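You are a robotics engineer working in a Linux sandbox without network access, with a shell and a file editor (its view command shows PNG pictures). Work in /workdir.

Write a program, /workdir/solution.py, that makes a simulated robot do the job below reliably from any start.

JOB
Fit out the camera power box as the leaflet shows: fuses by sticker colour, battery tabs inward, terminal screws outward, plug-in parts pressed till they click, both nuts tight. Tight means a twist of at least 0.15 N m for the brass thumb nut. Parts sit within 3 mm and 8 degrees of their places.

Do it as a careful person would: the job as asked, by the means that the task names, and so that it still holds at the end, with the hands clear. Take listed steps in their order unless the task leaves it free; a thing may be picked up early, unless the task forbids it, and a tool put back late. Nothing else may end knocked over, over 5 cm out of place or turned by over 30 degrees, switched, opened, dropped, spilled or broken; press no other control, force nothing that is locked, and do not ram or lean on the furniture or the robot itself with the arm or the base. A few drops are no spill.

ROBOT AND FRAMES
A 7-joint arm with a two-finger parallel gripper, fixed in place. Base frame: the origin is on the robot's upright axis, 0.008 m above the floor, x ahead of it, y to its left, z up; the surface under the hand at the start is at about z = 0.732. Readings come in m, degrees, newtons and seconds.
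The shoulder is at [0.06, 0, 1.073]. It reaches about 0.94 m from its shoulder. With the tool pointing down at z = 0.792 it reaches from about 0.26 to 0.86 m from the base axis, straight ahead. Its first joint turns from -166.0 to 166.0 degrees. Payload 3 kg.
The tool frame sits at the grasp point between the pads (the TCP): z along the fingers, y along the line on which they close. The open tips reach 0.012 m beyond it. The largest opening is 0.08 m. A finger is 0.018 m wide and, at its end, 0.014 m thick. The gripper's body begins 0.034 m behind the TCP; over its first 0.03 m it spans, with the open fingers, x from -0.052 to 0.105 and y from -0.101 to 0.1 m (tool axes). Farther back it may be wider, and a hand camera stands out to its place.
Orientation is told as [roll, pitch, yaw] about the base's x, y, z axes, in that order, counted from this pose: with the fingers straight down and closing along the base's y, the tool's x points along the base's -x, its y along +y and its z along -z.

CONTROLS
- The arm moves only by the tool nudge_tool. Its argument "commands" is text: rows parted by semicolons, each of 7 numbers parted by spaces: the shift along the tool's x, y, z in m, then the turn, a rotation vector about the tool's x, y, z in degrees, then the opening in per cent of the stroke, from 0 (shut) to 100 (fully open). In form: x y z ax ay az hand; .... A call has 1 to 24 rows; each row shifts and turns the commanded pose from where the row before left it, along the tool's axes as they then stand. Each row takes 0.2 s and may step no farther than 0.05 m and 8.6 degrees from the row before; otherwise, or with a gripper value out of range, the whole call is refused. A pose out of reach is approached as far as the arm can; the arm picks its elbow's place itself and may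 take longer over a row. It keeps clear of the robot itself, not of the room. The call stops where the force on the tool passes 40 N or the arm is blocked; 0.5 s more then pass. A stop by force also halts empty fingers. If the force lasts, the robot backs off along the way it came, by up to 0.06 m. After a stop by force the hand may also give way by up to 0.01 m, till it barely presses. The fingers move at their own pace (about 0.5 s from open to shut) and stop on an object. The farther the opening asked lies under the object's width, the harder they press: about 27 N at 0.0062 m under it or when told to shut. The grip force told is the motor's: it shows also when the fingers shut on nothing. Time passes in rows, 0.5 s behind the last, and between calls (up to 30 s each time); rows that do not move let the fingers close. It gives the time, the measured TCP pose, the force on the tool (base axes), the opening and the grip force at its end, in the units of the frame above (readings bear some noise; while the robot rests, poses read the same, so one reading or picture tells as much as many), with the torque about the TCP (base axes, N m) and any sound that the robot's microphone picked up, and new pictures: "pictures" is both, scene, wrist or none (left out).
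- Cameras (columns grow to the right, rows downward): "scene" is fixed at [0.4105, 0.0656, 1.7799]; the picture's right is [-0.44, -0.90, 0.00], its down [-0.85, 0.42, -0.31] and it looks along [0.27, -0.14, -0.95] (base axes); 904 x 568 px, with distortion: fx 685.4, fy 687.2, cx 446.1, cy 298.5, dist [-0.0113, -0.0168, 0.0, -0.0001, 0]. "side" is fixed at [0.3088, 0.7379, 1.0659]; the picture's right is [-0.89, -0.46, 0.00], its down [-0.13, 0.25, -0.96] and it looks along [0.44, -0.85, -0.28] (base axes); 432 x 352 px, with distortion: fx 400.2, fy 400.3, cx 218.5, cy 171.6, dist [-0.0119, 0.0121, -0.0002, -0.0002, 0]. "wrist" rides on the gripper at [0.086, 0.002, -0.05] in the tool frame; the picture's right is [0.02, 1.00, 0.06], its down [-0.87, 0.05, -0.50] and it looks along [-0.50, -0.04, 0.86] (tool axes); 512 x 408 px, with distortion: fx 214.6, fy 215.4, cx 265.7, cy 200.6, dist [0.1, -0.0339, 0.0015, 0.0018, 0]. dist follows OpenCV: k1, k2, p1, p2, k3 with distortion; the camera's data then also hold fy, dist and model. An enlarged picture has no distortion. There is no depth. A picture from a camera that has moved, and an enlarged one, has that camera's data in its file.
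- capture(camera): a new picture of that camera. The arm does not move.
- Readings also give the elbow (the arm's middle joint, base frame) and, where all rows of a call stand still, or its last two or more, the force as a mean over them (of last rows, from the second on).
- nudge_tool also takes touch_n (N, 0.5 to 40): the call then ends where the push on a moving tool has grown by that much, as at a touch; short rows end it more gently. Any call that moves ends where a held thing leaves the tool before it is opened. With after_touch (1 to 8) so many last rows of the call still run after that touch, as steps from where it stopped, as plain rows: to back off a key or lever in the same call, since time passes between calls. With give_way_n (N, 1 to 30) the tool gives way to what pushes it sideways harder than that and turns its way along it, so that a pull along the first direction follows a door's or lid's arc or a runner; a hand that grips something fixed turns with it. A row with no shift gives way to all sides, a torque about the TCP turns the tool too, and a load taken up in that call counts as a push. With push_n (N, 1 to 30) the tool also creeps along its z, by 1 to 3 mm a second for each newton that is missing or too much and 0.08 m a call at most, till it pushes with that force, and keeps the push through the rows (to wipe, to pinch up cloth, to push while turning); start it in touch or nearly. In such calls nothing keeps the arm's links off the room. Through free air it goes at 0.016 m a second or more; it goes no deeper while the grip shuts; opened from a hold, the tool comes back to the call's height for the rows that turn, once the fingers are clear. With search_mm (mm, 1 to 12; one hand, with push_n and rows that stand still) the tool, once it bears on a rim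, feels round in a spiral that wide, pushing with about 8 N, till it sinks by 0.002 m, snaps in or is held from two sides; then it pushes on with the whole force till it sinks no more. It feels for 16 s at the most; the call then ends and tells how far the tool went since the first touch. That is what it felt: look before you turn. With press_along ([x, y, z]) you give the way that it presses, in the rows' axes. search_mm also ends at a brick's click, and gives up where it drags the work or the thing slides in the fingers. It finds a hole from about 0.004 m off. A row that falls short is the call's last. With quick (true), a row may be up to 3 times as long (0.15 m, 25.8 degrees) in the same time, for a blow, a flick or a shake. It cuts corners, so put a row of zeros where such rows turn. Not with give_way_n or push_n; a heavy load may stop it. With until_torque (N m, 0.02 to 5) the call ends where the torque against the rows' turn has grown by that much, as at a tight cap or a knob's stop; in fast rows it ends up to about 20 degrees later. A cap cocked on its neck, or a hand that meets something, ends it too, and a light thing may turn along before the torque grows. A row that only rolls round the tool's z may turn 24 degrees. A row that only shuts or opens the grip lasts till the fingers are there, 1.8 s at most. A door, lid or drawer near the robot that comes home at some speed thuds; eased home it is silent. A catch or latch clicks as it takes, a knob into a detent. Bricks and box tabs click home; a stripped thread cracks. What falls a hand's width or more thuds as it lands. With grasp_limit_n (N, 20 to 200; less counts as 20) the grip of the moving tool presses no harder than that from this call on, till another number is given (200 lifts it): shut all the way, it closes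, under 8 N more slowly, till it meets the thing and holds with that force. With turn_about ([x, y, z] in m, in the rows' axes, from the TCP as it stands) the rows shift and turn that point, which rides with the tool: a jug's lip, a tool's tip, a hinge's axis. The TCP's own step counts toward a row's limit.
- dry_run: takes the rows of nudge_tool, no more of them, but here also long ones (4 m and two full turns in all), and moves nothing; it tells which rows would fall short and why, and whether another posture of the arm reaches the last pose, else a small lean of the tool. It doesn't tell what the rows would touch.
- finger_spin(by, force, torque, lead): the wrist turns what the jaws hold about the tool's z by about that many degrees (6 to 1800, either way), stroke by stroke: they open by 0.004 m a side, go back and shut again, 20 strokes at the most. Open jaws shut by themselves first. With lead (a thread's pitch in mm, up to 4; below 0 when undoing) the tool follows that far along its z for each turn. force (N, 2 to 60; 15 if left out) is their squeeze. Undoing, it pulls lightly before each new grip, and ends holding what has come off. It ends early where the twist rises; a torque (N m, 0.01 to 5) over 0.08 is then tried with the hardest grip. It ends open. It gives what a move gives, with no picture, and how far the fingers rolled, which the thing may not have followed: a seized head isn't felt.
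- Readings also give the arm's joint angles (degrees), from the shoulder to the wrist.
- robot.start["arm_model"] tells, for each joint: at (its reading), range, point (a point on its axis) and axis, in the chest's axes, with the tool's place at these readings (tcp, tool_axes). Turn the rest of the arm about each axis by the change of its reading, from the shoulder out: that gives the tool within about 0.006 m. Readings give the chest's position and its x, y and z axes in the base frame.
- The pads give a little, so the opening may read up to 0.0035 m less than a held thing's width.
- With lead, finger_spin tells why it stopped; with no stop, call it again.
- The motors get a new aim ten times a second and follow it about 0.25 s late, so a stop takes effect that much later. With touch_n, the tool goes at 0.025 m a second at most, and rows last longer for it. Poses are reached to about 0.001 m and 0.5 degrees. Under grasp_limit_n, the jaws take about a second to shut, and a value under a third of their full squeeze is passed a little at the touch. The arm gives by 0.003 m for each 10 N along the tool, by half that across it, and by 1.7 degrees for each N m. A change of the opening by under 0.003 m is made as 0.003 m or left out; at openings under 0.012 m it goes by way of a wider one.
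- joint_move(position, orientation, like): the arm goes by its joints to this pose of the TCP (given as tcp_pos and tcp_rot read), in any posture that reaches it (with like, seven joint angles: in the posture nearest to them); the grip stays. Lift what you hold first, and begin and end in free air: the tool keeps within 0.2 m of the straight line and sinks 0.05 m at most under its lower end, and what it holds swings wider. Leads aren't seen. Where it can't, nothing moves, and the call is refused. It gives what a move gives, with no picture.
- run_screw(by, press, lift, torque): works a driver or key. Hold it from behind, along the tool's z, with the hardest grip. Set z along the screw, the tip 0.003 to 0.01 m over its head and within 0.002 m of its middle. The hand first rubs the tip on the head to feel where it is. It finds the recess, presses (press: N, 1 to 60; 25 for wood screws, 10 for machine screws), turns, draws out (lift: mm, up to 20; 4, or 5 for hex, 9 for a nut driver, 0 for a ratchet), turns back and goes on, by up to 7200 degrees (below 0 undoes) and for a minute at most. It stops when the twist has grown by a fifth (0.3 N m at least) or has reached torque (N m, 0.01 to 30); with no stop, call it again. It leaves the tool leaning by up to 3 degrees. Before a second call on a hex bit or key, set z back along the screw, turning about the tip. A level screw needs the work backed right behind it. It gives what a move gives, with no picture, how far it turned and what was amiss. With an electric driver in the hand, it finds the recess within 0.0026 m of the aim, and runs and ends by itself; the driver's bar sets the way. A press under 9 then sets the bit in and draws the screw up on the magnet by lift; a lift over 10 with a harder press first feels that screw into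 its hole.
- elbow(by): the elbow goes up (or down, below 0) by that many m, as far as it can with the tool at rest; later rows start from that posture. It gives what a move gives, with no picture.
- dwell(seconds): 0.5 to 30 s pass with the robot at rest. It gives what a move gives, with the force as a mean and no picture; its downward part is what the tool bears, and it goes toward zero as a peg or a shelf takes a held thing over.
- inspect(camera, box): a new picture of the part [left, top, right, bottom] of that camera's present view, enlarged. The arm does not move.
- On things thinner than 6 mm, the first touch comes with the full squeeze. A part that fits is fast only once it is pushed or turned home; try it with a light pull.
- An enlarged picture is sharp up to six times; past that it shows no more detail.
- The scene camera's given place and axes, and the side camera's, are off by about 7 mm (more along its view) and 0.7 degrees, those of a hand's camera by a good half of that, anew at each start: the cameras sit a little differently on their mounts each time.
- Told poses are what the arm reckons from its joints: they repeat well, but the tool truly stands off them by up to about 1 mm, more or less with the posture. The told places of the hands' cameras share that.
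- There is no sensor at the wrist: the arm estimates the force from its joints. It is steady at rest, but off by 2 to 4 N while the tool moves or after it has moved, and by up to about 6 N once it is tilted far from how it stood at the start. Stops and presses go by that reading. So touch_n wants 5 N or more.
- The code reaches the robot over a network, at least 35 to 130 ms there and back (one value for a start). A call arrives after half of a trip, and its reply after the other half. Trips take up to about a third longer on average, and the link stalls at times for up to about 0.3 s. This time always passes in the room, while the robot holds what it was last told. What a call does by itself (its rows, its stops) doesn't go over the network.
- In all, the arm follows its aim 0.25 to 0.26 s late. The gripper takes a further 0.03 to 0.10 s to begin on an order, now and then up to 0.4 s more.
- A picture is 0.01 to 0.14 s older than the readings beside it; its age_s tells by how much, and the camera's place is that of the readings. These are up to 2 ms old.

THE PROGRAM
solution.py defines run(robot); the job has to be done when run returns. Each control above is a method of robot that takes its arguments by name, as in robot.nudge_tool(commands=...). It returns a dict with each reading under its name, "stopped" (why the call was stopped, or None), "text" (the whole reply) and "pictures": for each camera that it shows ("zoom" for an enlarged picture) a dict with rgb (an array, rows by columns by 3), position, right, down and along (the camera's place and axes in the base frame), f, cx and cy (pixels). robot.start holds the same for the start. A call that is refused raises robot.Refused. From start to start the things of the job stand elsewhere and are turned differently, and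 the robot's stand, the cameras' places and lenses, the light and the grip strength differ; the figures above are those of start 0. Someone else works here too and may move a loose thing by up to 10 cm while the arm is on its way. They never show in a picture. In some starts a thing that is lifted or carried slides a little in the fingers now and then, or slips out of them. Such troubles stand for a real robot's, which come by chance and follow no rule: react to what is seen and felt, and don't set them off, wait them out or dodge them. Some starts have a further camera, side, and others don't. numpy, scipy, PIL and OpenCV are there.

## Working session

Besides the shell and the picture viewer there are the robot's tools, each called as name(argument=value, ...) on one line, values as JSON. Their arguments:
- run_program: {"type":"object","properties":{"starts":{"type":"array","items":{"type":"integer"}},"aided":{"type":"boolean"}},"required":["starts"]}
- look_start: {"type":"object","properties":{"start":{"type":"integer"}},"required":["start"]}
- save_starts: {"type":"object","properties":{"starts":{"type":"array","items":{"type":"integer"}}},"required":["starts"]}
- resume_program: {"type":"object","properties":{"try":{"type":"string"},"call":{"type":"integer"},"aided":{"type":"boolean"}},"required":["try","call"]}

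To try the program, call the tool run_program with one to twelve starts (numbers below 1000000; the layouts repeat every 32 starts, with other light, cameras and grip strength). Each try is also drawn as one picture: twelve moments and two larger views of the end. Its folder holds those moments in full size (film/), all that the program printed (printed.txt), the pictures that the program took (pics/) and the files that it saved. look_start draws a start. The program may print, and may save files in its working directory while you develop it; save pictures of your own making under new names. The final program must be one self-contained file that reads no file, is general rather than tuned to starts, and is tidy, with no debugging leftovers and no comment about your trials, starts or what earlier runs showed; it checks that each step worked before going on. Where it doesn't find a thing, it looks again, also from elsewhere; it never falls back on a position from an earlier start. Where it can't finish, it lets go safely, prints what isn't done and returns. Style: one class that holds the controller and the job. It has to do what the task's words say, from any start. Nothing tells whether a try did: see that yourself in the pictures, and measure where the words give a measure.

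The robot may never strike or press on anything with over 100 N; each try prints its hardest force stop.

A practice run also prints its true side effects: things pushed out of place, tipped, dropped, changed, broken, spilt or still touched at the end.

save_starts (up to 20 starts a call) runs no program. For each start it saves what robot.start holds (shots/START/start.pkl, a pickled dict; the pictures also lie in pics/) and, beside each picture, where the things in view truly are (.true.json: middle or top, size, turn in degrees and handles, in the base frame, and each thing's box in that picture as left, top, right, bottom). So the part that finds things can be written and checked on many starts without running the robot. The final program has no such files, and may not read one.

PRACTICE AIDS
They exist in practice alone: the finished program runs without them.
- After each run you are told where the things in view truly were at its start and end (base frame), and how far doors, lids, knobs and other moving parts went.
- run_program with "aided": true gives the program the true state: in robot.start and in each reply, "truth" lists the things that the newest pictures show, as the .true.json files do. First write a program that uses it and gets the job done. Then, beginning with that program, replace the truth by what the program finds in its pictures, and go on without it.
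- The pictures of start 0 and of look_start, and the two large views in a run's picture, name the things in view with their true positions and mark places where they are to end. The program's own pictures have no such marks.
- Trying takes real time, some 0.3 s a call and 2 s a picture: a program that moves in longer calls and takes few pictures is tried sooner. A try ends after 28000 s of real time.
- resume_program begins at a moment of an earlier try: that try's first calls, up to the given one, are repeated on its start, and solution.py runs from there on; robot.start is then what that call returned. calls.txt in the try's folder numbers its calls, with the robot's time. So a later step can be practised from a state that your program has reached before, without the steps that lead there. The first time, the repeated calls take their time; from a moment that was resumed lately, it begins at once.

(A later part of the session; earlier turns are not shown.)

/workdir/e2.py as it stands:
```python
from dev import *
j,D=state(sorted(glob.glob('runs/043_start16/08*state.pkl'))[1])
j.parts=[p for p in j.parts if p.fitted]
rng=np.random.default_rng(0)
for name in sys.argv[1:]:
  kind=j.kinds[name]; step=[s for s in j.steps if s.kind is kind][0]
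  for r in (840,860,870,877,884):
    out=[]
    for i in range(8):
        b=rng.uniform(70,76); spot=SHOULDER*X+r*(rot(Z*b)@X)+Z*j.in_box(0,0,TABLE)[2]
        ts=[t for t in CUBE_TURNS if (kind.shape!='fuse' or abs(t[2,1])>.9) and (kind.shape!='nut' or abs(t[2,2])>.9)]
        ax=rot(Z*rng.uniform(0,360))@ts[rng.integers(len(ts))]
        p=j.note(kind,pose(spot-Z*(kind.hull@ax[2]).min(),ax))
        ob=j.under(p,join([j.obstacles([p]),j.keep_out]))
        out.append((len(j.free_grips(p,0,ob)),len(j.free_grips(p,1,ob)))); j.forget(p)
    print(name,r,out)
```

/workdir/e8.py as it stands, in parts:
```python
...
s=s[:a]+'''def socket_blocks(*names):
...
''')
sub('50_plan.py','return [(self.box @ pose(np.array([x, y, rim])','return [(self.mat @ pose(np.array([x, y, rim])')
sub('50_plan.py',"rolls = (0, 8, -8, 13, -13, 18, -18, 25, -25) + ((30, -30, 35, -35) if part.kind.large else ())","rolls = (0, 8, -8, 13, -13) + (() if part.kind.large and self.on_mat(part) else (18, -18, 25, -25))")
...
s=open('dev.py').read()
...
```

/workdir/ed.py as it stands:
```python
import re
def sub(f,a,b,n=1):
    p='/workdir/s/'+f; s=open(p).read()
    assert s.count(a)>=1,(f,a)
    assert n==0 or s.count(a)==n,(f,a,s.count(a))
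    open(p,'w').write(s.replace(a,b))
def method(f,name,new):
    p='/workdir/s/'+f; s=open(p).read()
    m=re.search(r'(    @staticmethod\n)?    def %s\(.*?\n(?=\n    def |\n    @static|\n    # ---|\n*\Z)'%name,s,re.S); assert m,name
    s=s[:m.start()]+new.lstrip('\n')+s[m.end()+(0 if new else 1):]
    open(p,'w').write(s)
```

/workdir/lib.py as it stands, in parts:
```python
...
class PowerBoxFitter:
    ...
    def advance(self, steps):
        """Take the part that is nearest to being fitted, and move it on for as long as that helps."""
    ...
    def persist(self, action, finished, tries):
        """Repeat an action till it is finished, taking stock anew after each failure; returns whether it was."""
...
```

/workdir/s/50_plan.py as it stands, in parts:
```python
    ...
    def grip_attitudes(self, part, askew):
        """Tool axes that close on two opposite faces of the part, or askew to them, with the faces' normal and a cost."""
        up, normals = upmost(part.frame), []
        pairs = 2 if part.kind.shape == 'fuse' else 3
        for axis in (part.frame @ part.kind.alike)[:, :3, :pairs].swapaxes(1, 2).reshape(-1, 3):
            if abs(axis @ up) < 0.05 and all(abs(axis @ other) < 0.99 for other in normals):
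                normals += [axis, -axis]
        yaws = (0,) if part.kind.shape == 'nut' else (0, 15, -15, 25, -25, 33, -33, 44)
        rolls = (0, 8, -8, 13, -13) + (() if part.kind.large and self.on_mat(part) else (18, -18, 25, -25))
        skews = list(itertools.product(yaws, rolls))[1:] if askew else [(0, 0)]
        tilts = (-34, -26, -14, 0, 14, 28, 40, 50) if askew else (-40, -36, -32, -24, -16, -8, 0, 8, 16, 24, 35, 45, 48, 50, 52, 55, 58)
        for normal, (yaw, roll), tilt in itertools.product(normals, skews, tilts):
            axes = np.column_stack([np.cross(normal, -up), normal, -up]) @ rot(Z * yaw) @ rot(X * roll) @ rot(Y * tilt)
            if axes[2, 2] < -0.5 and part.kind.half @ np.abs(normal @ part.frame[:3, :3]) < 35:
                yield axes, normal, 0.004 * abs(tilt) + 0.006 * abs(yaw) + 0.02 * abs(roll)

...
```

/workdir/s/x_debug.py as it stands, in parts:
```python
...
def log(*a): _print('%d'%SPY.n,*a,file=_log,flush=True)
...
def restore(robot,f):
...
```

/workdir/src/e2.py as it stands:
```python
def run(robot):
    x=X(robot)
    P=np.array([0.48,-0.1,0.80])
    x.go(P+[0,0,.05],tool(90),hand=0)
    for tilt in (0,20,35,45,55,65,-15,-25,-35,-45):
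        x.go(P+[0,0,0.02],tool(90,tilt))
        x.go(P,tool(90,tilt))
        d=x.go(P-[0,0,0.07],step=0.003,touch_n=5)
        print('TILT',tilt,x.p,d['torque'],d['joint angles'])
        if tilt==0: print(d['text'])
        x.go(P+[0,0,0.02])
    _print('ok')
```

resume_program(try="037_start16", call=142)

```text
start 16: the program ran to its end; ended at 296 s after 29 calls; force stops 0; side effects: none; picture: runs/046_start16/film.png
truly, at the start (base frame, m): stand-by battery middle [0.862, 0.224, 0.766], turned 83.0 degrees; battery strap middle [0.782, 0.158, 0.753], turned 140.0 degrees; orange fuse middle [0.477, 0.603, 0.744], turned 103.0 degrees; terminal block middle [0.311, 0.55, 0.749], turned 146.0 degrees; purple fuse middle [0.338, 0.69, 0.744], turned -14.0 degrees; terminal block middle [0.411, 0.473, 0.749], turned 62.0 degrees; red fuse middle [0.39, 0.619, 0.744], turned -165.0 degrees; terminal block middle [0.285, 0.604, 0.749], turned 18.0 degrees; red fuse middle [0.461, 0.632, 0.744], turned -168.0 degrees; terminal block middle [0.354, 0.541, 0.749], turned -51.0 degrees; orange fuse middle [0.504, 0.616, 0.744], turned 116.0 degrees; terminal block middle [0.441, 0.539, 0.749], turned 3.0 degrees; purple fuse middle [0.382, 0.761, 0.734], turned -48.0 degrees; terminal block middle [0.339, 0.45, 0.739], turned 161.0 degrees; relay middle [0.795, 0.256, 0.755], turned 51.0 degrees; supply module middle [0.584, 0.684, 0.756], turned 135.0 degrees
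truly, at the end (base frame, m): stand-by battery middle [0.857, 0.225, 0.766], turned 84.0 degrees; battery strap middle [0.778, 0.158, 0.753], turned 140.0 degrees; orange fuse middle [0.466, 0.599, 0.744], turned 103.0 degrees; terminal block middle [0.301, 0.544, 0.749], turned 147.0 degrees; purple fuse middle [0.327, 0.684, 0.744], turned -14.0 degrees; terminal block middle [0.402, 0.467, 0.749], turned 63.0 degrees; red fuse middle [0.38, 0.613, 0.744], turned -164.0 degrees; terminal block middle [0.274, 0.598, 0.749], turned 19.0 degrees; red fuse middle [0.45, 0.627, 0.744], turned -167.0 degrees; terminal block middle [0.344, 0.535, 0.749], turned -50.0 degrees; orange fuse middle [0.493, 0.612, 0.744], turned 117.0 degrees; terminal block middle [0.431, 0.534, 0.749], turned 4.0 degrees; purple fuse middle [0.382, 0.761, 0.734], turned -48.0 degrees; terminal block middle [0.321, 0.437, 0.739], turned 133.0 degrees; relay middle [0.789, 0.256, 0.755], turned 52.0 degrees; supply module middle [0.572, 0.681, 0.756], turned 135.0 degrees
```

```bash
cd /workdir && cat $(ls -dt runs/*/ | head -1)log.txt | cut -c1-200
```

```text
142 SLIDE [-209.  195.    0.] -40
153   BOX [3.2, -4.08] 3.74 0.80
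153   offsets [54.3  8. ] force 13
153 SLIDE [-355.   -0.    0.] 40
162   BOX [-4.02, -2.32] -2.94 0.79
162   offsets [13.4  3.7] force 18
162 SLIDE [-355.    0.    0.] 3.4488150608680783
171   BOX [-0.23, -0.13] -0.03 0.79
171   offsets [13.1  3.7] force 27
```

```bash
cd /workdir && python - <<'E'
from ed import *
sub('50_plan.py',"""        pairs = 2 if part.kind.shape == 'fuse' else 3
        for axis in (part.frame @ part.kind.alike)[:, :3, :pairs].swapaxes(1, 2).reshape(-1, 3):
            if abs(axis @ up) < 0.05 and all(abs(axis @ other) < 0.99 for other in normals):
""","""        blades = part.frame[:3, 2] * (part.kind.shape == 'fuse')
        for axis in (part.frame @ part.kind.alike)[:, :3, :3].swapaxes(1, 2).reshape(-1, 3):
            new = all(abs(axis @ other) < 0.99 for other in normals)
            if new and abs(axis @ up) < 0.05 and (askew or abs(axis @ blades) < 0.5):
""")
sub('50_plan.py',"0.006 * abs(yaw) + 0.02 * abs(roll)","0.006 * abs(yaw) + 0.02 * abs(roll) + 0.4 * abs(normal @ blades)")
E
python e2.py "red fuse"
cat > s/x_t.py <<'E'
def run(robot):
    j=restore(robot,'/workdir/runs/043_start16/0800_state.pkl')
    try: j.persist(lambda:j.advance(j.groups[-2]),lambda:all(s.done for s in j.groups[-2]),4)
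    except Exception: log(traceback.format_exc())
E
./mk s/x_t.py
```

```text
red fuse 840 [(34, 168), (13, 92), (31, 130), (54, 166), (0, 151), (0, 126), (0, 108), (54, 157)]
red fuse 860 [(26, 68), (0, 78), (12, 98), (0, 75), (26, 88), (0, 76), (12, 87), (25, 98)]
red fuse 870 [(0, 35), (3, 28), (0, 23), (0, 27), (0, 25), (0, 31), (16, 25), (0, 33)]
red fuse 877 [(0, 4), (0, 17), (0, 6), (0, 13), (0, 6), (0, 11), (0, 17), (2, 4)]
red fuse 884 [(0, 3), (0, 2), (0, 1), (0, 3), (0, 0), (0, 2), (0, 3), (0, 2)]
1856 solution.py
```

resume_program(try="043_start16", call=800)

```text
start 16: the program ran to its end; ended at 1866 s after 66 calls; force stops 0; side effects: none; picture: runs/047_start16/film.png
truly, at the start (base frame, m): stand-by battery middle [0.862, 0.224, 0.766], turned 83.0 degrees; battery strap middle [0.782, 0.158, 0.753], turned 140.0 degrees; orange fuse middle [0.477, 0.603, 0.744], turned 103.0 degrees; terminal block middle [0.311, 0.55, 0.749], turned 146.0 degrees; purple fuse middle [0.338, 0.69, 0.744], turned -14.0 degrees; terminal block middle [0.411, 0.473, 0.749], turned 62.0 degrees; red fuse middle [0.39, 0.619, 0.744], turned -165.0 degrees; terminal block middle [0.285, 0.604, 0.749], turned 18.0 degrees; red fuse middle [0.461, 0.632, 0.744], turned -168.0 degrees; terminal block middle [0.354, 0.541, 0.749], turned -51.0 degrees; orange fuse middle [0.504, 0.616, 0.744], turned 116.0 degrees; terminal block middle [0.441, 0.539, 0.749], turned 3.0 degrees; purple fuse middle [0.382, 0.761, 0.734], turned -48.0 degrees; terminal block middle [0.339, 0.45, 0.739], turned 161.0 degrees; relay middle [0.795, 0.256, 0.755], turned 51.0 degrees; supply module middle [0.584, 0.684, 0.756], turned 135.0 degrees
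truly, at the end (base frame, m): stand-by battery middle [0.683, 0.37, 0.77], turned -47.0 degrees; battery strap middle [0.685, 0.371, 0.798], turned 133.0 degrees; orange fuse middle [0.592, 0.365, 0.767], turned -47.0 degrees; terminal block middle [0.282, 0.514, 0.749], turned 149.0 degrees; purple fuse middle [0.526, 0.437, 0.767], turned -47.0 degrees; terminal block middle [0.387, 0.442, 0.749], turned 66.0 degrees; red fuse middle [0.57, 0.389, 0.767], turned -47.0 degrees; terminal block middle [0.253, 0.566, 0.749], turned 21.0 degrees; red fuse middle [0.548, 0.413, 0.767], turned -47.0 degrees; terminal block middle [0.326, 0.507, 0.749], turned -48.0 degrees; orange fuse middle [0.503, 0.46, 0.767], turned -47.0 degrees; terminal block middle [0.413, 0.51, 0.749], turned 6.0 degrees; purple fuse middle [0.614, 0.341, 0.767], turned 133.0 degrees; terminal block middle [0.324, 0.439, 0.739], turned 134.0 degrees; relay middle [0.641, 0.279, 0.768], turned 132.0 degrees; supply module middle [0.579, 0.483, 0.76], turned 133.0 degrees
```

```bash
cd /workdir && cat $(ls -dt runs/*/ | head -1)log.txt | cut -c1-200
```

```text
804   BOX [0.12, -0.16] -0.0 0.78
811   study [-416.  192.  -21.] purple fuse 0.70 up [0.0, 1.0, -0.0] moved [-0.2  0.3 -0.3] 0
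811 MOVE purple fuse [-416.  192.  -21.] table* t40/r-0>t40/r0 cz o8,8 [ 240. -180.  -21.] t=1757
829   study [ 240. -178.  -21.] purple fuse 0.73 up [0.0, 1.0, -0.0] moved [ 0.7 -7.2  0.3] 1
829 MOVE purple fuse [ 241. -186.  -21.] holder t50/r0>t-36/r-0 cx o8,8 [-308.   26.    0.] t=1796
841   feel_in True calls 6 [0.  0.  0.3] [ 1.5  0.4 -0.9]
847   study [-308.   26.    1.] purple fuse 0.67 up [0.0, -0.0, 1.0] moved [-0.7  0.1 -0.3] 4
847 MOVE purple fuse [-309.   26.    0.] seat t-0/r-0>t0/r0 cy o8,8 [85. 22. 16.] t=1828
859     >> the tool went since the first touch: [-0.0003, -0.0003, -0.0054]
859     >> heard: snap
859     >> stopped in row 4: it sank and bears again, or is held from two sides; the commanded pose is now the measured one
859   plug_in True True calls 7 [-0.2  0.3  0.2] [ 0.1  2.7 -1.3]
866   study [85. 22. 16.] purple fuse 0.71 up [0.0, 0.0, 1.0] moved [ 0.1 -0.2  1. ] 0
866   DONE purple fuse [0.  0.1 1.2] 0.0
```

```bash
cd /workdir && ./mk && ls -d runs/03[0-9]_* runs/02[5-9]_* | tr '\n' ' '
```

```text
1852 solution.py
runs/025_start12 runs/025_start35 runs/025_start36 runs/025_start37 runs/025_start41 runs/025_start42 runs/025_start45 runs/025_start46 runs/026_start46 runs/027_start46 runs/028_start46 runs/029_start46 runs/030_start46 runs/031_start12 runs/032_start12 runs/033_start12 runs/034_start12 runs/035_start32 runs/035_start33 runs/035_start38 runs/035_start39 runs/035_start40 runs/035_start43 runs/035_start44 runs/035_start47 runs/036_start33 runs/036_start79 runs/037_start16 runs/037_start17 runs/037_start18 runs/037_start19 runs/037_start20 runs/037_start21 runs/038_start16 runs/039_start16 
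```

run_program(starts=[48,50,51,53,78,49,52,66])

```text
start 48: the program ran to its end; ended at 2312 s after 1111 calls; force stops 1, the hardest at 40 N; side effects: none; picture: runs/048_start48/film.png
truly, at the start (base frame, m): stand-by battery middle [0.862, 0.224, 0.766], turned 83.0 degrees; battery strap middle [0.782, 0.158, 0.753], turned 140.0 degrees; orange fuse middle [0.477, 0.603, 0.744], turned 103.0 degrees; terminal block middle [0.311, 0.55, 0.749], turned 146.0 degrees; purple fuse middle [0.338, 0.69, 0.744], turned -14.0 degrees; terminal block middle [0.411, 0.472, 0.749], turned 62.0 degrees; red fuse middle [0.391, 0.619, 0.744], turned -165.0 degrees; terminal block middle [0.285, 0.604, 0.749], turned 18.0 degrees; red fuse middle [0.461, 0.632, 0.744], turned -168.0 degrees; terminal block middle [0.354, 0.541, 0.749], turned -51.0 degrees; orange fuse middle [0.504, 0.616, 0.744], turned 116.0 degrees; terminal block middle [0.441, 0.539, 0.749], turned 3.0 degrees; purple fuse middle [0.382, 0.761, 0.734], turned -48.0 degrees; terminal block middle [0.339, 0.45, 0.739], turned 161.0 degrees; relay middle [0.795, 0.256, 0.755], turned 51.0 degrees; supply module middle [0.584, 0.684, 0.756], turned 135.0 degrees
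truly, at the end (base frame, m): stand-by battery middle [0.697, 0.38, 0.77], turned -50.0 degrees; battery strap middle [0.698, 0.381, 0.798], turned 130.0 degrees; orange fuse middle [0.605, 0.379, 0.767], turned -50.0 degrees; terminal block middle [0.573, 0.352, 0.767], turned -50.0 degrees; purple fuse middle [0.626, 0.355, 0.767], turned -50.0 degrees; terminal block middle [0.51, 0.427, 0.767], turned -50.0 degrees; red fuse middle [0.584, 0.404, 0.767], turned -50.0 degrees; terminal block middle [0.552, 0.377, 0.767], turned -50.0 degrees; red fuse middle [0.563, 0.429, 0.767], turned -50.0 degrees; terminal block middle [0.531, 0.402, 0.767], turned -50.0 degrees; orange fuse middle [0.521, 0.479, 0.767], turned -50.0 degrees; terminal block middle [0.489, 0.452, 0.767], turned -50.0 degrees; purple fuse middle [0.542, 0.454, 0.767], turned 130.0 degrees; terminal block middle [0.594, 0.327, 0.767], turned -50.0 degrees; relay middle [0.651, 0.291, 0.768], turned 130.0 degrees; supply module middle [0.598, 0.497, 0.76], turned 130.0 degrees
The power box is fitted out.

start 50: the program ran to its end; ended at 2104 s after 944 calls; force stops 0; side effects: none; picture: runs/048_start50/film.png
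truly, at the start (base frame, m): stand-by battery middle [0.793, 0.304, 0.774], turned 81.0 degrees; battery strap middle [0.73, 0.232, 0.76], turned -45.0 degrees; orange fuse middle [0.408, 0.654, 0.751], turned -4.0 degrees; terminal block middle [0.261, 0.489, 0.746], turned 164.0 degrees; purple fuse middle [0.3, 0.65, 0.751], turned 46.0 degrees; terminal block middle [0.243, 0.69, 0.756], turned 153.0 degrees; red fuse middle [0.327, 0.72, 0.751], turned 83.0 degrees; terminal block middle [0.317, 0.593, 0.756], turned -136.0 degrees; red fuse middle [0.404, 0.583, 0.759], turned -45.0 degrees; terminal block middle [0.258, 0.575, 0.756], turned -39.0 degrees; orange fuse middle [0.353, 0.634, 0.759], turned -45.0 degrees; terminal block middle [0.208, 0.718, 0.747], turned 4.0 degrees; purple fuse middle [0.352, 0.68, 0.751], turned 21.0 degrees; terminal block middle [0.288, 0.518, 0.756], turned 160.0 degrees; relay middle [0.688, 0.324, 0.762], turned -157.0 degrees; supply module middle [0.461, 0.764, 0.763], turned -38.0 degrees
truly, at the end (base frame, m): stand-by battery middle [0.635, 0.441, 0.778], turned -45.0 degrees; battery strap middle [0.635, 0.442, 0.807], turned -45.0 degrees; orange fuse middle [0.542, 0.433, 0.775], turned -45.0 degrees; terminal block middle [0.535, 0.379, 0.775], turned -45.0 degrees; purple fuse middle [0.565, 0.409, 0.775], turned -45.0 degrees; terminal block middle [0.511, 0.402, 0.775], turned -45.0 degrees; red fuse middle [0.518, 0.456, 0.775], turned -45.0 degrees; terminal block middle [0.417, 0.496, 0.775], turned -45.0 degrees; red fuse middle [0.494, 0.48, 0.775], turned -45.0 degrees; terminal block middle [0.441, 0.473, 0.775], turned -45.0 degrees; orange fuse middle [0.448, 0.527, 0.775], turned -45.0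 degrees; terminal block middle [0.488, 0.426, 0.775], turned -45.0 degrees; purple fuse middle [0.471, 0.503, 0.775], turned -45.0 degrees; terminal block middle [0.464, 0.449, 0.775], turned -44.0 degrees; relay middle [0.596, 0.347, 0.776], turned 135.0 degrees; supply module middle [0.524, 0.552, 0.767], turned -45.0 degrees
The power box is fitted out.

start 51: the program ran to its end; ended at 2629 s after 1325 calls; force stops 1, the hardest at 40 N; side effects: none; picture: runs/048_start51/film.png
truly, at the start (base frame, m): stand-by battery middle [0.866, 0.271, 0.776], turned 81.0 degrees; battery strap middle [0.818, 0.198, 0.763], turned -32.0 degrees; orange fuse middle [0.448, 0.632, 0.753], turned 111.0 degrees; terminal block middle [0.361, 0.522, 0.758], turned 89.0 degrees; purple fuse middle [0.402, 0.74, 0.753], turned 1.0 degrees; terminal block middle [0.368, 0.555, 0.758], turned -167.0 degrees; red fuse middle [0.474, 0.61, 0.753], turned -139.0 degrees; terminal block middle [0.263, 0.613, 0.758], turned -173.0 degrees; red fuse middle [0.493, 0.534, 0.753], turned -180.0 degrees; terminal block middle [0.382, 0.609, 0.758], turned -134.0 degrees; orange fuse middle [0.338, 0.685, 0.753], turned -81.0 degrees; terminal block middle [0.306, 0.613, 0.758], turned -165.0 degrees; purple fuse middle [0.497, 0.637, 0.753], turned -161.0 degrees; terminal block middle [0.411, 0.488, 0.758], turned 7.0 degrees; relay middle [0.692, 0.216, 0.765], turned 28.0 degrees; supply module middle [0.555, 0.676, 0.766], turned 139.0 degrees
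truly, at the end (base frame, m): stand-by battery middle [0.729, 0.415, 0.78], turned -46.0 degrees; battery strap middle [0.729, 0.416, 0.809], turned -46.0 degrees; orange fuse middle [0.543, 0.502, 0.777], turned -46.0 degrees; terminal block middle [0.535, 0.448, 0.777], turned -46.0 degrees; purple fuse middle [0.659, 0.383, 0.777], turned -45.0 degrees; terminal block middle [0.628, 0.353, 0.777], turned -46.0 degrees; red fuse middle [0.589, 0.454, 0.777], turned -46.0 degrees; terminal block middle [0.605, 0.377, 0.777], turned -45.0 degrees; red fuse middle [0.612, 0.431, 0.777], turned -46.0 degrees; terminal block middle [0.558, 0.424, 0.777], turned -46.0 degrees; orange fuse middle [0.635, 0.407, 0.777], turned -46.0 degrees; terminal block middle [0.582, 0.4, 0.777], turned -46.0 degrees; purple fuse middle [0.566, 0.478, 0.777], turned -46.0 degrees; terminal block middle [0.512, 0.472, 0.777], turned -46.0 degrees; relay middle [0.688, 0.321, 0.778], turned 45.0 degrees; supply module middle [0.619, 0.526, 0.77], turned 134.0 degrees
Trying again: the nut slipped out of the fingers
Trying again: the nut slipped out of the fingers
Trying again: the fingers did not take the nut
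Trying again: the fingers did not take the nut
Trying again: the relay slipped out of the fingers
Trying again: the fingers did not take the terminal
Trying again: the fingers did not take the terminal
The power box is fitted out.

start 53: the program ran to its end; ended at 2083 s after 1045 calls; force stops 0; side effects: none; picture: runs/048_start53/film.png
truly, at the start (base frame, m): stand-by battery middle [0.716, -0.312, 0.771], turned 174.0 degrees; battery strap middle [0.609, -0.256, 0.758], turned 98.0 degrees; orange fuse middle [0.669, 0.288, 0.757], turned -94.0 degrees; terminal block middle [0.488, 0.228, 0.744], turned 65.0 degrees; purple fuse middle [0.673, 0.432, 0.74], turned -141.0 degrees; terminal block middle [0.621, 0.187, 0.754], turned 89.0 degrees; red fuse middle [0.663, 0.219, 0.757], turned -94.0 degrees; terminal block middle [0.601, 0.406, 0.744], turned 117.0 degrees; red fuse middle [0.661, 0.185, 0.757], turned -94.0 degrees; terminal block middle [0.546, 0.308, 0.754], turned -35.0 degrees; orange fuse middle [0.666, 0.253, 0.757], turned -94.0 degrees; terminal block middle [0.578, 0.285, 0.754], turned -1.0 degrees; purple fuse middle [0.704, 0.338, 0.749], turned -15.0 degrees; terminal block middle [0.636, 0.304, 0.754], turned -62.0 degrees; relay middle [0.569, -0.307, 0.76], turned -64.0 degrees; supply module middle [0.788, 0.195, 0.76], turned 115.0 degrees
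truly, at the end (base frame, m): stand-by battery middle [0.708, -0.071, 0.774], turned -94.0 degrees; battery strap middle [0.709, -0.071, 0.802], turned 86.0 degrees; orange fuse middle [0.644, -0.01, 0.772], turned -94.0 degrees; terminal block middle [0.604, -0.007, 0.771], turned -94.0 degrees; purple fuse middle [0.652, 0.084, 0.772], turned -94.0 degrees; terminal block middle [0.613, 0.119, 0.771], turned -94.0 degrees; red fuse middle [0.649, 0.053, 0.772], turned -94.0 degrees; terminal block middle [0.602, -0.038, 0.771], turned -94.0 degrees; red fuse middle [0.647, 0.022, 0.772], turned -94.0 degrees; terminal block middle [0.606, 0.025, 0.771], turned -94.0 degrees; orange fuse middle [0.654, 0.116, 0.772], turned -94.0 degrees; terminal block middle [0.609, 0.056, 0.771], turned -94.0 degrees; purple fuse middle [0.642, -0.041, 0.772], turned -94.0 degrees; terminal block middle [0.611, 0.087, 0.771], turned -94.0 degrees; relay middle [0.616, -0.101, 0.773], turned -4.0 degrees; supply module middle [0.72, 0.077, 0.764], turned 85.0 degrees
Trying again: the strap slipped out of the fingers
Trying again: the fingers did not take the terminal
Trying again: the fingers did not take the terminal
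The power box is fitted out.

start 78: the program ran to its end; ended at 2107 s after 937 calls; force stops 0; side effects: none; picture: runs/048_start78/film.png
truly, at the start (base frame, m): stand-by battery middle [0.885, 0.259, 0.771], turned 104.0 degrees; battery strap middle [0.809, 0.179, 0.758], turned -46.0 degrees; orange fuse middle [0.435, 0.672, 0.749], turned 68.0 degrees; terminal block middle [0.373, 0.588, 0.754], turned 30.0 degrees; purple fuse middle [0.414, 0.779, 0.739], turned -109.0 degrees; terminal block middle [0.28, 0.625, 0.747], turned 14.0 degrees; red fuse middle [0.475, 0.543, 0.757], turned 127.0 degrees; terminal block middle [0.337, 0.525, 0.754], turned -149.0 degrees; red fuse middle [0.477, 0.513, 0.749], turned 86.0 degrees; terminal block middle [0.37, 0.501, 0.754], turned -37.0 degrees; orange fuse middle [0.448, 0.576, 0.757], turned -46.0 degrees; terminal block middle [0.221, 0.581, 0.744], turned -105.0 degrees; purple fuse middle [0.434, 0.585, 0.749], turned 136.0 degrees; terminal block middle [0.299, 0.674, 0.744], turned -108.0 degrees; relay middle [0.807, 0.239, 0.76], turned -106.0 degrees; supply module middle [0.508, 0.654, 0.761], turned -156.0 degrees
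truly, at the end (base frame, m): stand-by battery middle [0.725, 0.385, 0.775], turned -46.0 degrees; battery strap middle [0.726, 0.385, 0.803], turned -46.0 degrees; orange fuse middle [0.634, 0.379, 0.772], turned -46.0 degrees; terminal block middle [0.537, 0.42, 0.772], turned -46.0 degrees; purple fuse middle [0.567, 0.448, 0.772], turned -46.0 degrees; terminal block middle [0.559, 0.396, 0.772], turned -46.0 degrees; red fuse middle [0.589, 0.425, 0.772], turned 134.0 degrees; terminal block middle [0.581, 0.373, 0.772], turned -47.0 degrees; red fuse middle [0.612, 0.402, 0.772], turned -46.0 degrees; terminal block middle [0.626, 0.326, 0.772], turned -46.0 degrees; orange fuse middle [0.544, 0.472, 0.772], turned -46.0 degrees; terminal block middle [0.604, 0.349, 0.772], turned -46.0 degrees; purple fuse middle [0.657, 0.355, 0.772], turned -46.0 degrees; terminal block middle [0.514, 0.443, 0.772], turned -46.0 degrees; relay middle [0.684, 0.294, 0.774], turned -136.0 degrees; supply module middle [0.62, 0.495, 0.765], turned 133.0 degrees
Trying again: the terminal slipped out of the fingers
The power box is fitted out.

start 49: the program ran to its end; ended at 2082 s after 1012 calls; force stops 2, the hardest at 40 N; side effects: none; picture: runs/048_start49/film.png
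truly, at the start (base frame, m): stand-by battery middle [0.719, -0.422, 0.784], turned 58.0 degrees; battery strap middle [0.63, -0.406, 0.77], turned -115.0 degrees; orange fuse middle [0.723, 0.225, 0.761], turned -109.0 degrees; terminal block middle [0.571, 0.27, 0.766], turned -6.0 degrees; purple fuse middle [0.676, 0.166, 0.761], turned -104.0 degrees; terminal block middle [0.597, 0.193, 0.766], turned 176.0 degrees; red fuse middle [0.675, 0.112, 0.761], turned -19.0 degrees; terminal block middle [0.494, 0.185, 0.756], turned 169.0 degrees; red fuse middle [0.648, 0.061, 0.769], turned -90.0 degrees; terminal block middle [0.516, 0.299, 0.756], turned -104.0 degrees; orange fuse middle [0.641, 0.113, 0.761], turned -73.0 degrees; terminal block middle [0.539, 0.257, 0.766], turned -118.0 degrees; purple fuse middle [0.666, 0.22, 0.761], turned -91.0 degrees; terminal block middle [0.526, 0.068, 0.766], turned 104.0 degrees; relay middle [0.578, -0.374, 0.772], turned 112.0 degrees; supply module middle [0.749, 0.134, 0.773], turned -157.0 degrees
truly, at the end (base frame, m): stand-by battery middle [0.714, -0.199, 0.787], turned -91.0 degrees; battery strap middle [0.713, -0.198, 0.816], turned -91.0 degrees; orange fuse middle [0.643, -0.14, 0.785], turned -90.0 degrees; terminal block middle [0.602, -0.043, 0.784], turned -90.0 degrees; purple fuse middle [0.643, -0.173, 0.785], turned -90.0 degrees; terminal block middle [0.601, -0.075, 0.784], turned -91.0 degrees; red fuse middle [0.643, -0.108, 0.785], turned -90.0 degrees; terminal block middle [0.601, -0.172, 0.784], turned -90.0 degrees; red fuse middle [0.644, -0.075, 0.784], turned -90.0 degrees; terminal block middle [0.601, -0.14, 0.784], turned -90.0 degrees; orange fuse middle [0.644,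 -0.01, 0.784], turned -90.0 degrees; terminal block middle [0.601, -0.107, 0.784], turned -91.0 degrees; purple fuse middle [0.644, -0.043, 0.785], turned -90.0 degrees; terminal block middle [0.602, -0.01, 0.784], turned -90.0 degrees; relay middle [0.621, -0.236, 0.785], turned 180.0 degrees; supply module middle [0.714, -0.046, 0.777], turned -91.0 degrees
Trying again: the fingers did not get round the supply
Trying again: the nut did not go in
The power box is fitted out.

start 52: the program ran to its end; ended at 2150 s after 1071 calls; force stops 1, the hardest at 46 N; side effects: none; picture: runs/048_start52/film.png
truly, at the start (base frame, m): stand-by battery middle [0.764, -0.329, 0.783], turned 3.0 degrees; battery strap middle [0.618, -0.416, 0.768], turned -64.0 degrees; orange fuse middle [0.662, 0.199, 0.768], turned -92.0 degrees; terminal block middle [0.51, 0.311, 0.755], turned 45.0 degrees; purple fuse middle [0.719, 0.292, 0.759], turned -174.0 degrees; terminal block middle [0.629, 0.241, 0.764], turned 18.0 degrees; red fuse middle [0.698, 0.214, 0.759], turned -108.0 degrees; terminal block middle [0.501, 0.116, 0.755], turned 64.0 degrees; red fuse middle [0.649, 0.146, 0.759], turned -18.0 degrees; terminal block middle [0.606, 0.302, 0.764], turned -65.0 degrees; orange fuse middle [0.709, 0.245, 0.759], turned -111.0 degrees; terminal block middle [0.617, 0.176, 0.764], turned 96.0 degrees; purple fuse middle [0.697, 0.169, 0.759], turned -73.0 degrees; terminal block middle [0.558, 0.144, 0.764], turned -82.0 degrees; relay middle [0.519, -0.298, 0.771], turned 162.0 degrees; supply module middle [0.753, 0.171, 0.772], turned 76.0 degrees
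truly, at the end (base frame, m): stand-by battery middle [0.717, -0.181, 0.786], turned -92.0 degrees; battery strap middle [0.717, -0.18, 0.816], turned -93.0 degrees; orange fuse middle [0.652, 0.017, 0.784], turned -93.0 degrees; terminal block middle [0.601, -0.149, 0.783], turned -93.0 degrees; purple fuse middle [0.651, -0.017, 0.784], turned -93.0 degrees; terminal block middle [0.604, -0.082, 0.783], turned -92.0 degrees; red fuse middle [0.647, -0.084, 0.784], turned -92.0 degrees; terminal block middle [0.606, -0.048, 0.783], turned -93.0 degrees; red fuse middle [0.649, -0.05, 0.784], turned 87.0 degrees; terminal block middle [0.603, -0.115, 0.783], turned -92.0 degrees; orange fuse middle [0.646, -0.117, 0.784], turned 87.0 degrees; terminal block middle [0.609, 0.018, 0.783], turned -92.0 degrees; purple fuse middle [0.644, -0.15, 0.784], turned 88.0 degrees; terminal block middle [0.607, -0.015, 0.783], turned -92.0 degrees; relay middle [0.619, -0.215, 0.785], turned 87.0 degrees; supply module middle [0.723, -0.023, 0.776], turned 87.0 degrees
Trying again: the nut slipped out of the fingers
Trying again: the purple fuse slipped out of the fingers
Trying again: the orange fuse slipped out of the fingers
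Trying again: the terminal slipped out of the fingers
The power box is fitted out.

start 66: the program ran to its end; ended at 2502 s after 1153 calls; force stops 1, the hardest at 41 N; side effects: none; picture: runs/048_start66/film.png
truly, at the start (base frame, m): stand-by battery middle [0.848, 0.289, 0.765], turned 18.0 degrees; battery strap middle [0.807, 0.18, 0.751], turned -29.0 degrees; orange fuse middle [0.482, 0.627, 0.742], turned 131.0 degrees; terminal block middle [0.335, 0.678, 0.747], turned 1.0 degrees; purple fuse middle [0.361, 0.751, 0.732], turned -33.0 degrees; terminal block middle [0.301, 0.652, 0.747], turned 97.0 degrees; red fuse middle [0.399, 0.71, 0.742], turned -50.0 degrees; terminal block middle [0.385, 0.503, 0.747], turned 119.0 degrees; red fuse middle [0.491, 0.551, 0.75], turned -46.0 degrees; terminal block middle [0.4, 0.607, 0.747], turned -86.0 degrees; orange fuse middle [0.442, 0.603, 0.75], turned -46.0 degrees; terminal block middle [0.342, 0.539, 0.747], turned -88.0 degrees; purple fuse middle [0.428, 0.69, 0.742], turned 105.0 degrees; terminal block middle [0.285, 0.673, 0.737], turned 25.0 degrees; relay middle [0.687, 0.216, 0.753], turned -11.0 degrees; supply module middle [0.532, 0.72, 0.754], turned 137.0 degrees
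truly, at the end (base frame, m): stand-by battery middle [0.718, 0.398, 0.769], turned -48.0 degrees; battery strap middle [0.719, 0.398, 0.797], turned -48.0 degrees; orange fuse middle [0.625, 0.393, 0.766], turned -48.0 degrees; terminal block middle [0.527, 0.437, 0.765], turned -47.0 degrees; purple fuse middle [0.647, 0.369, 0.766], turned -48.0 degrees; terminal block middle [0.616, 0.34, 0.765], turned -48.0 degrees; red fuse middle [0.603, 0.417, 0.766], turned -48.0 degrees; terminal block middle [0.505, 0.462, 0.766], turned -47.0 degrees; red fuse middle [0.581, 0.442, 0.766], turned -48.0 degrees; terminal block middle [0.549, 0.413, 0.765], turned -47.0 degrees; orange fuse middle [0.536, 0.49, 0.766], turned -48.0 degrees; terminal block middle [0.571, 0.389, 0.765], turned -48.0 degrees; purple fuse middle [0.558, 0.466, 0.766], turned -48.0 degrees; terminal block middle [0.593, 0.364, 0.765], turned -48.0 degrees; relay middle [0.674, 0.306, 0.767], turned -48.0 degrees; supply module middle [0.613, 0.512, 0.758], turned 132.0 degrees
Trying again: the relay slipped out of the fingers
Trying again: no way was found to take the purple fuse
Trying again: the terminal slipped out of the fingers
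Trying again: the terminal slipped out of the fingers
The power box is fitted out.
```

```bash
cd /workdir; for s in 51 49 66 52; do echo == $s; grep -B4 -E "!! Trying again: (the fingers|no way|the nut did)|passed its limit" runs/048_start$s/log.txt | cut -c1-170; done; grep -h -E "SLIDE|offsets|END" runs/048*/log.txt
```

```text
== 51
440   BOX [-0.03, -0.15] 0.0 0.79
444   study [ 191. -273.  -19.] nut 0.62 up [0.0, 0.0, -1.0] moved [-0.2  0.1  0.1] 14
444 MOVE nut [ 191. -273.  -19.] table t52/r-0>t-38/r-0 cx o8,8 [ 240. -240.  -12.] t=890
448   gap 0.0 for 23.4 short [-0.1  0.1 -0. ] [-0.8 -0.3 -0.3]
448 !! Trying again: the fingers did not take the nut
--
479   BOX [-0.12, 0.07] 0.01 0.79
483   study [ 200. -299.  -19.] nut 0.61 up [0.0, -0.0, -1.0] moved [0.  0.  0.3] 1
483 MOVE nut [ 200. -299.  -19.] table t52/r0>t-38/r-0 cx o8,8 [ 240. -240.  -12.] t=948
487   gap 0.0 for 23.4 short [-0.2  0.3  0.3] [1.5 0.  1.4]
487 !! Trying again: the fingers did not take the nut
--
1193   BOX [0.15, -0.16] 0.0 0.75
1197   study [-254.  -74.   -7.] terminal 0.89 up [-0.0, 1.0, 0.0] moved [-0.2  0.7  0. ] 0
1197 MOVE terminal [-254.  -73.   -7.] table t8/r-0>t8/r0 cz o8,8 [-330. -180.  -16.] t=2408
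1202   gap 13.6 for 22.1 short [0.2 0.  1.8] [ 0.7 -4.   2.7]
1202 !! Trying again: the fingers did not take the terminal
--
1225 search end, missing []
1229   BOX [0.18, -0.01] 0.05 0.75
1233   study [-254.  -73.   -7.] terminal 0.86 up [-0.0, 1.0, 0.0] moved [ 4.2 -1.7 -0.3] 1
1233 MOVE terminal [-249.  -75.   -7.] table t-8/r0>t-8/r-0 cz o8,8 [-330. -180.  -17.] t=2465
1237     >> stopped in row 1: the force on the tool passed its limit at 40 N (the readings are from after the stop); the commanded pose is now the measured one
1237   gap 13.6 for 22.1 short [ 0.1 -0.4  1.1] [-0.8 -4.1  5.2]
1237 !! Trying again: the fingers did not take the terminal
== 49
119 search end, missing []
123   BOX [-0.2, -0.15] -0.02 0.81
127   study [-238.  130.    0.] supply 0.70 up [-0.0, 0.0, 1.0] moved [ 0.1  0.  -0.1] 0
127 MOVE supply [-238.  130.    0.] seat t0/r0>t-0/r-0 cy o8,5 [-48.  95.   4.] t=185
131     >> stopped in row 2: the force on the tool passed its limit at 40 N (the readings are from after the stop); the commanded pose is now the measured one
132   gap 57.0 for 48.1 short [-0.1 -0.  16.4] [ 0.3 -0.9 -0.4]
132 !! Trying again: the fingers did not get round the supply
--
237   BOX [-0.01, -0.12] 0.03 0.83
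241   study [ 322. -102.   -3.] nut 0.72 up [0.0, -0.0, 1.0] moved [-0.2  0.   0.4] 12
241 MOVE nut [ 322. -102.   -3.] seat t-0/r0>t-0/r-0 cx o8,8 [51. 95. 60.] t=363
269   feel_in False calls 23 [1.7 1.4 6. ] [ 0.4  0.3 -1.2]
269 !! Trying again: the nut did not go in
--
386   plug_in True False calls 7 [-0.5 -0.6  3.4] [ 0.8 -0.6  0.9]
392   study [151.  -2.  17.] relay 1.02 up [-0.0, -0.02, 1.0] moved [ 0.3  0.3 -0.1] 1
392   PRESS_HOME
402     >> heard: snap
402     >> stopped in row 2: the force on the tool passed its limit at 40 N (the readings are from after the stop); the commanded pose is now the measured one
== 66
675   plug_in True True calls 7 [-0.1 -0.4 -0.5] [-0.2  0.3  1. ]
681   study [17. 21. 15.] red fuse 0.65 up [-0.0, 0.0, 1.0] moved [-0.1  0.3  0.7] 1
681   DONE red fuse [0.  0.1 0.2] 0.1
685   BOX [-0.23, -0.12] -0.0 0.79
685 !! Trying again: no way was found to take the purple fuse
--
1108   plug_in True True calls 7 [-0.1 -0.2  1.2] [ 1.3 -1.3 -1.1]
1115   study [ 85. -23.  17.] terminal 0.82 up [0.0, -0.0, 1.0] moved [-0.1  0.  -0.7] 0
1115   DONE terminal [-0.2 -0.1  0.5] 0.0
1115 SLIDE [382.   1.  -0.] 35.63111381654178
1121     >> stopped in row 13: the force on the tool passed its limit at 41 N (the readings are from after the stop); the commanded pose is now the measured one
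== 52
707   study [-271.   23.    0.] orange fuse 0.73 up [0.0, 0.0, 1.0] moved [ 1.  -0.4  0.4] 8
707 MOVE orange fuse [-270.   23.    1.] seat t-0/r0>t0/r0 cy o8,8 [51. 22. 16.] t=1476
718     >> the tool went since the first touch: [-0.0006, -0.0001, -0.0054]
718     >> heard: snap
718     >> stopped in row 4: the force on the tool passed its limit at 46 N (the readings are from after the stop); the commanded pose is now the measured one
184 SLIDE [-209.  195.   -0.] -40
196   offsets [53.9  7.9] force 14
1100 SLIDE [-355.    0.   -0.] 40
1110   offsets [15.   3.6] force 23
1111 END done 18 scale 0.958 sim 2312 real 2355 cpu 203
1012 END done 18 scale 0.955 sim 2082 real 2200 cpu 160
132 SLIDE [-251.  196.   -0.] -40
144   offsets [47.6  6.4] force 13
931 SLIDE [-348.   -1.    0.] 37.55028742203158
943   offsets [8.6 1.6] force 17
944 END done 18 scale 0.976 sim 2104 real 2147 cpu 163
200 SLIDE [112.  95.  15.] -40
212   offsets [51.1  7.8] force 20
1313 SLIDE [-349.   -1.    0.] 40
1324   offsets [8.5 2.7] force 16
1325 END done 18 scale 0.975 sim 2629 real 2561 cpu 205
1071 END done 18 scale 0.983 sim 2150 real 2209 cpu 188
1045 END done 18 scale 0.924 sim 2083 real 2118 cpu 176
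258 SLIDE [173.  95.  60.] -40
267   offsets [ 4.4 45.6] force 15
1115 SLIDE [382.   1.  -0.] 35.63111381654178
1126   offsets [ 3.2 27.1] force 3
1143 SLIDE [382.   0.  -0.] 17.08422486308046
1152   offsets [ 2.5 17.3] force 21
1153 END done 18 scale 0.968 sim 2502 real 2467 cpu 192
937 END done 18 scale 0.952 sim 2107 real 2233 cpu 155
```

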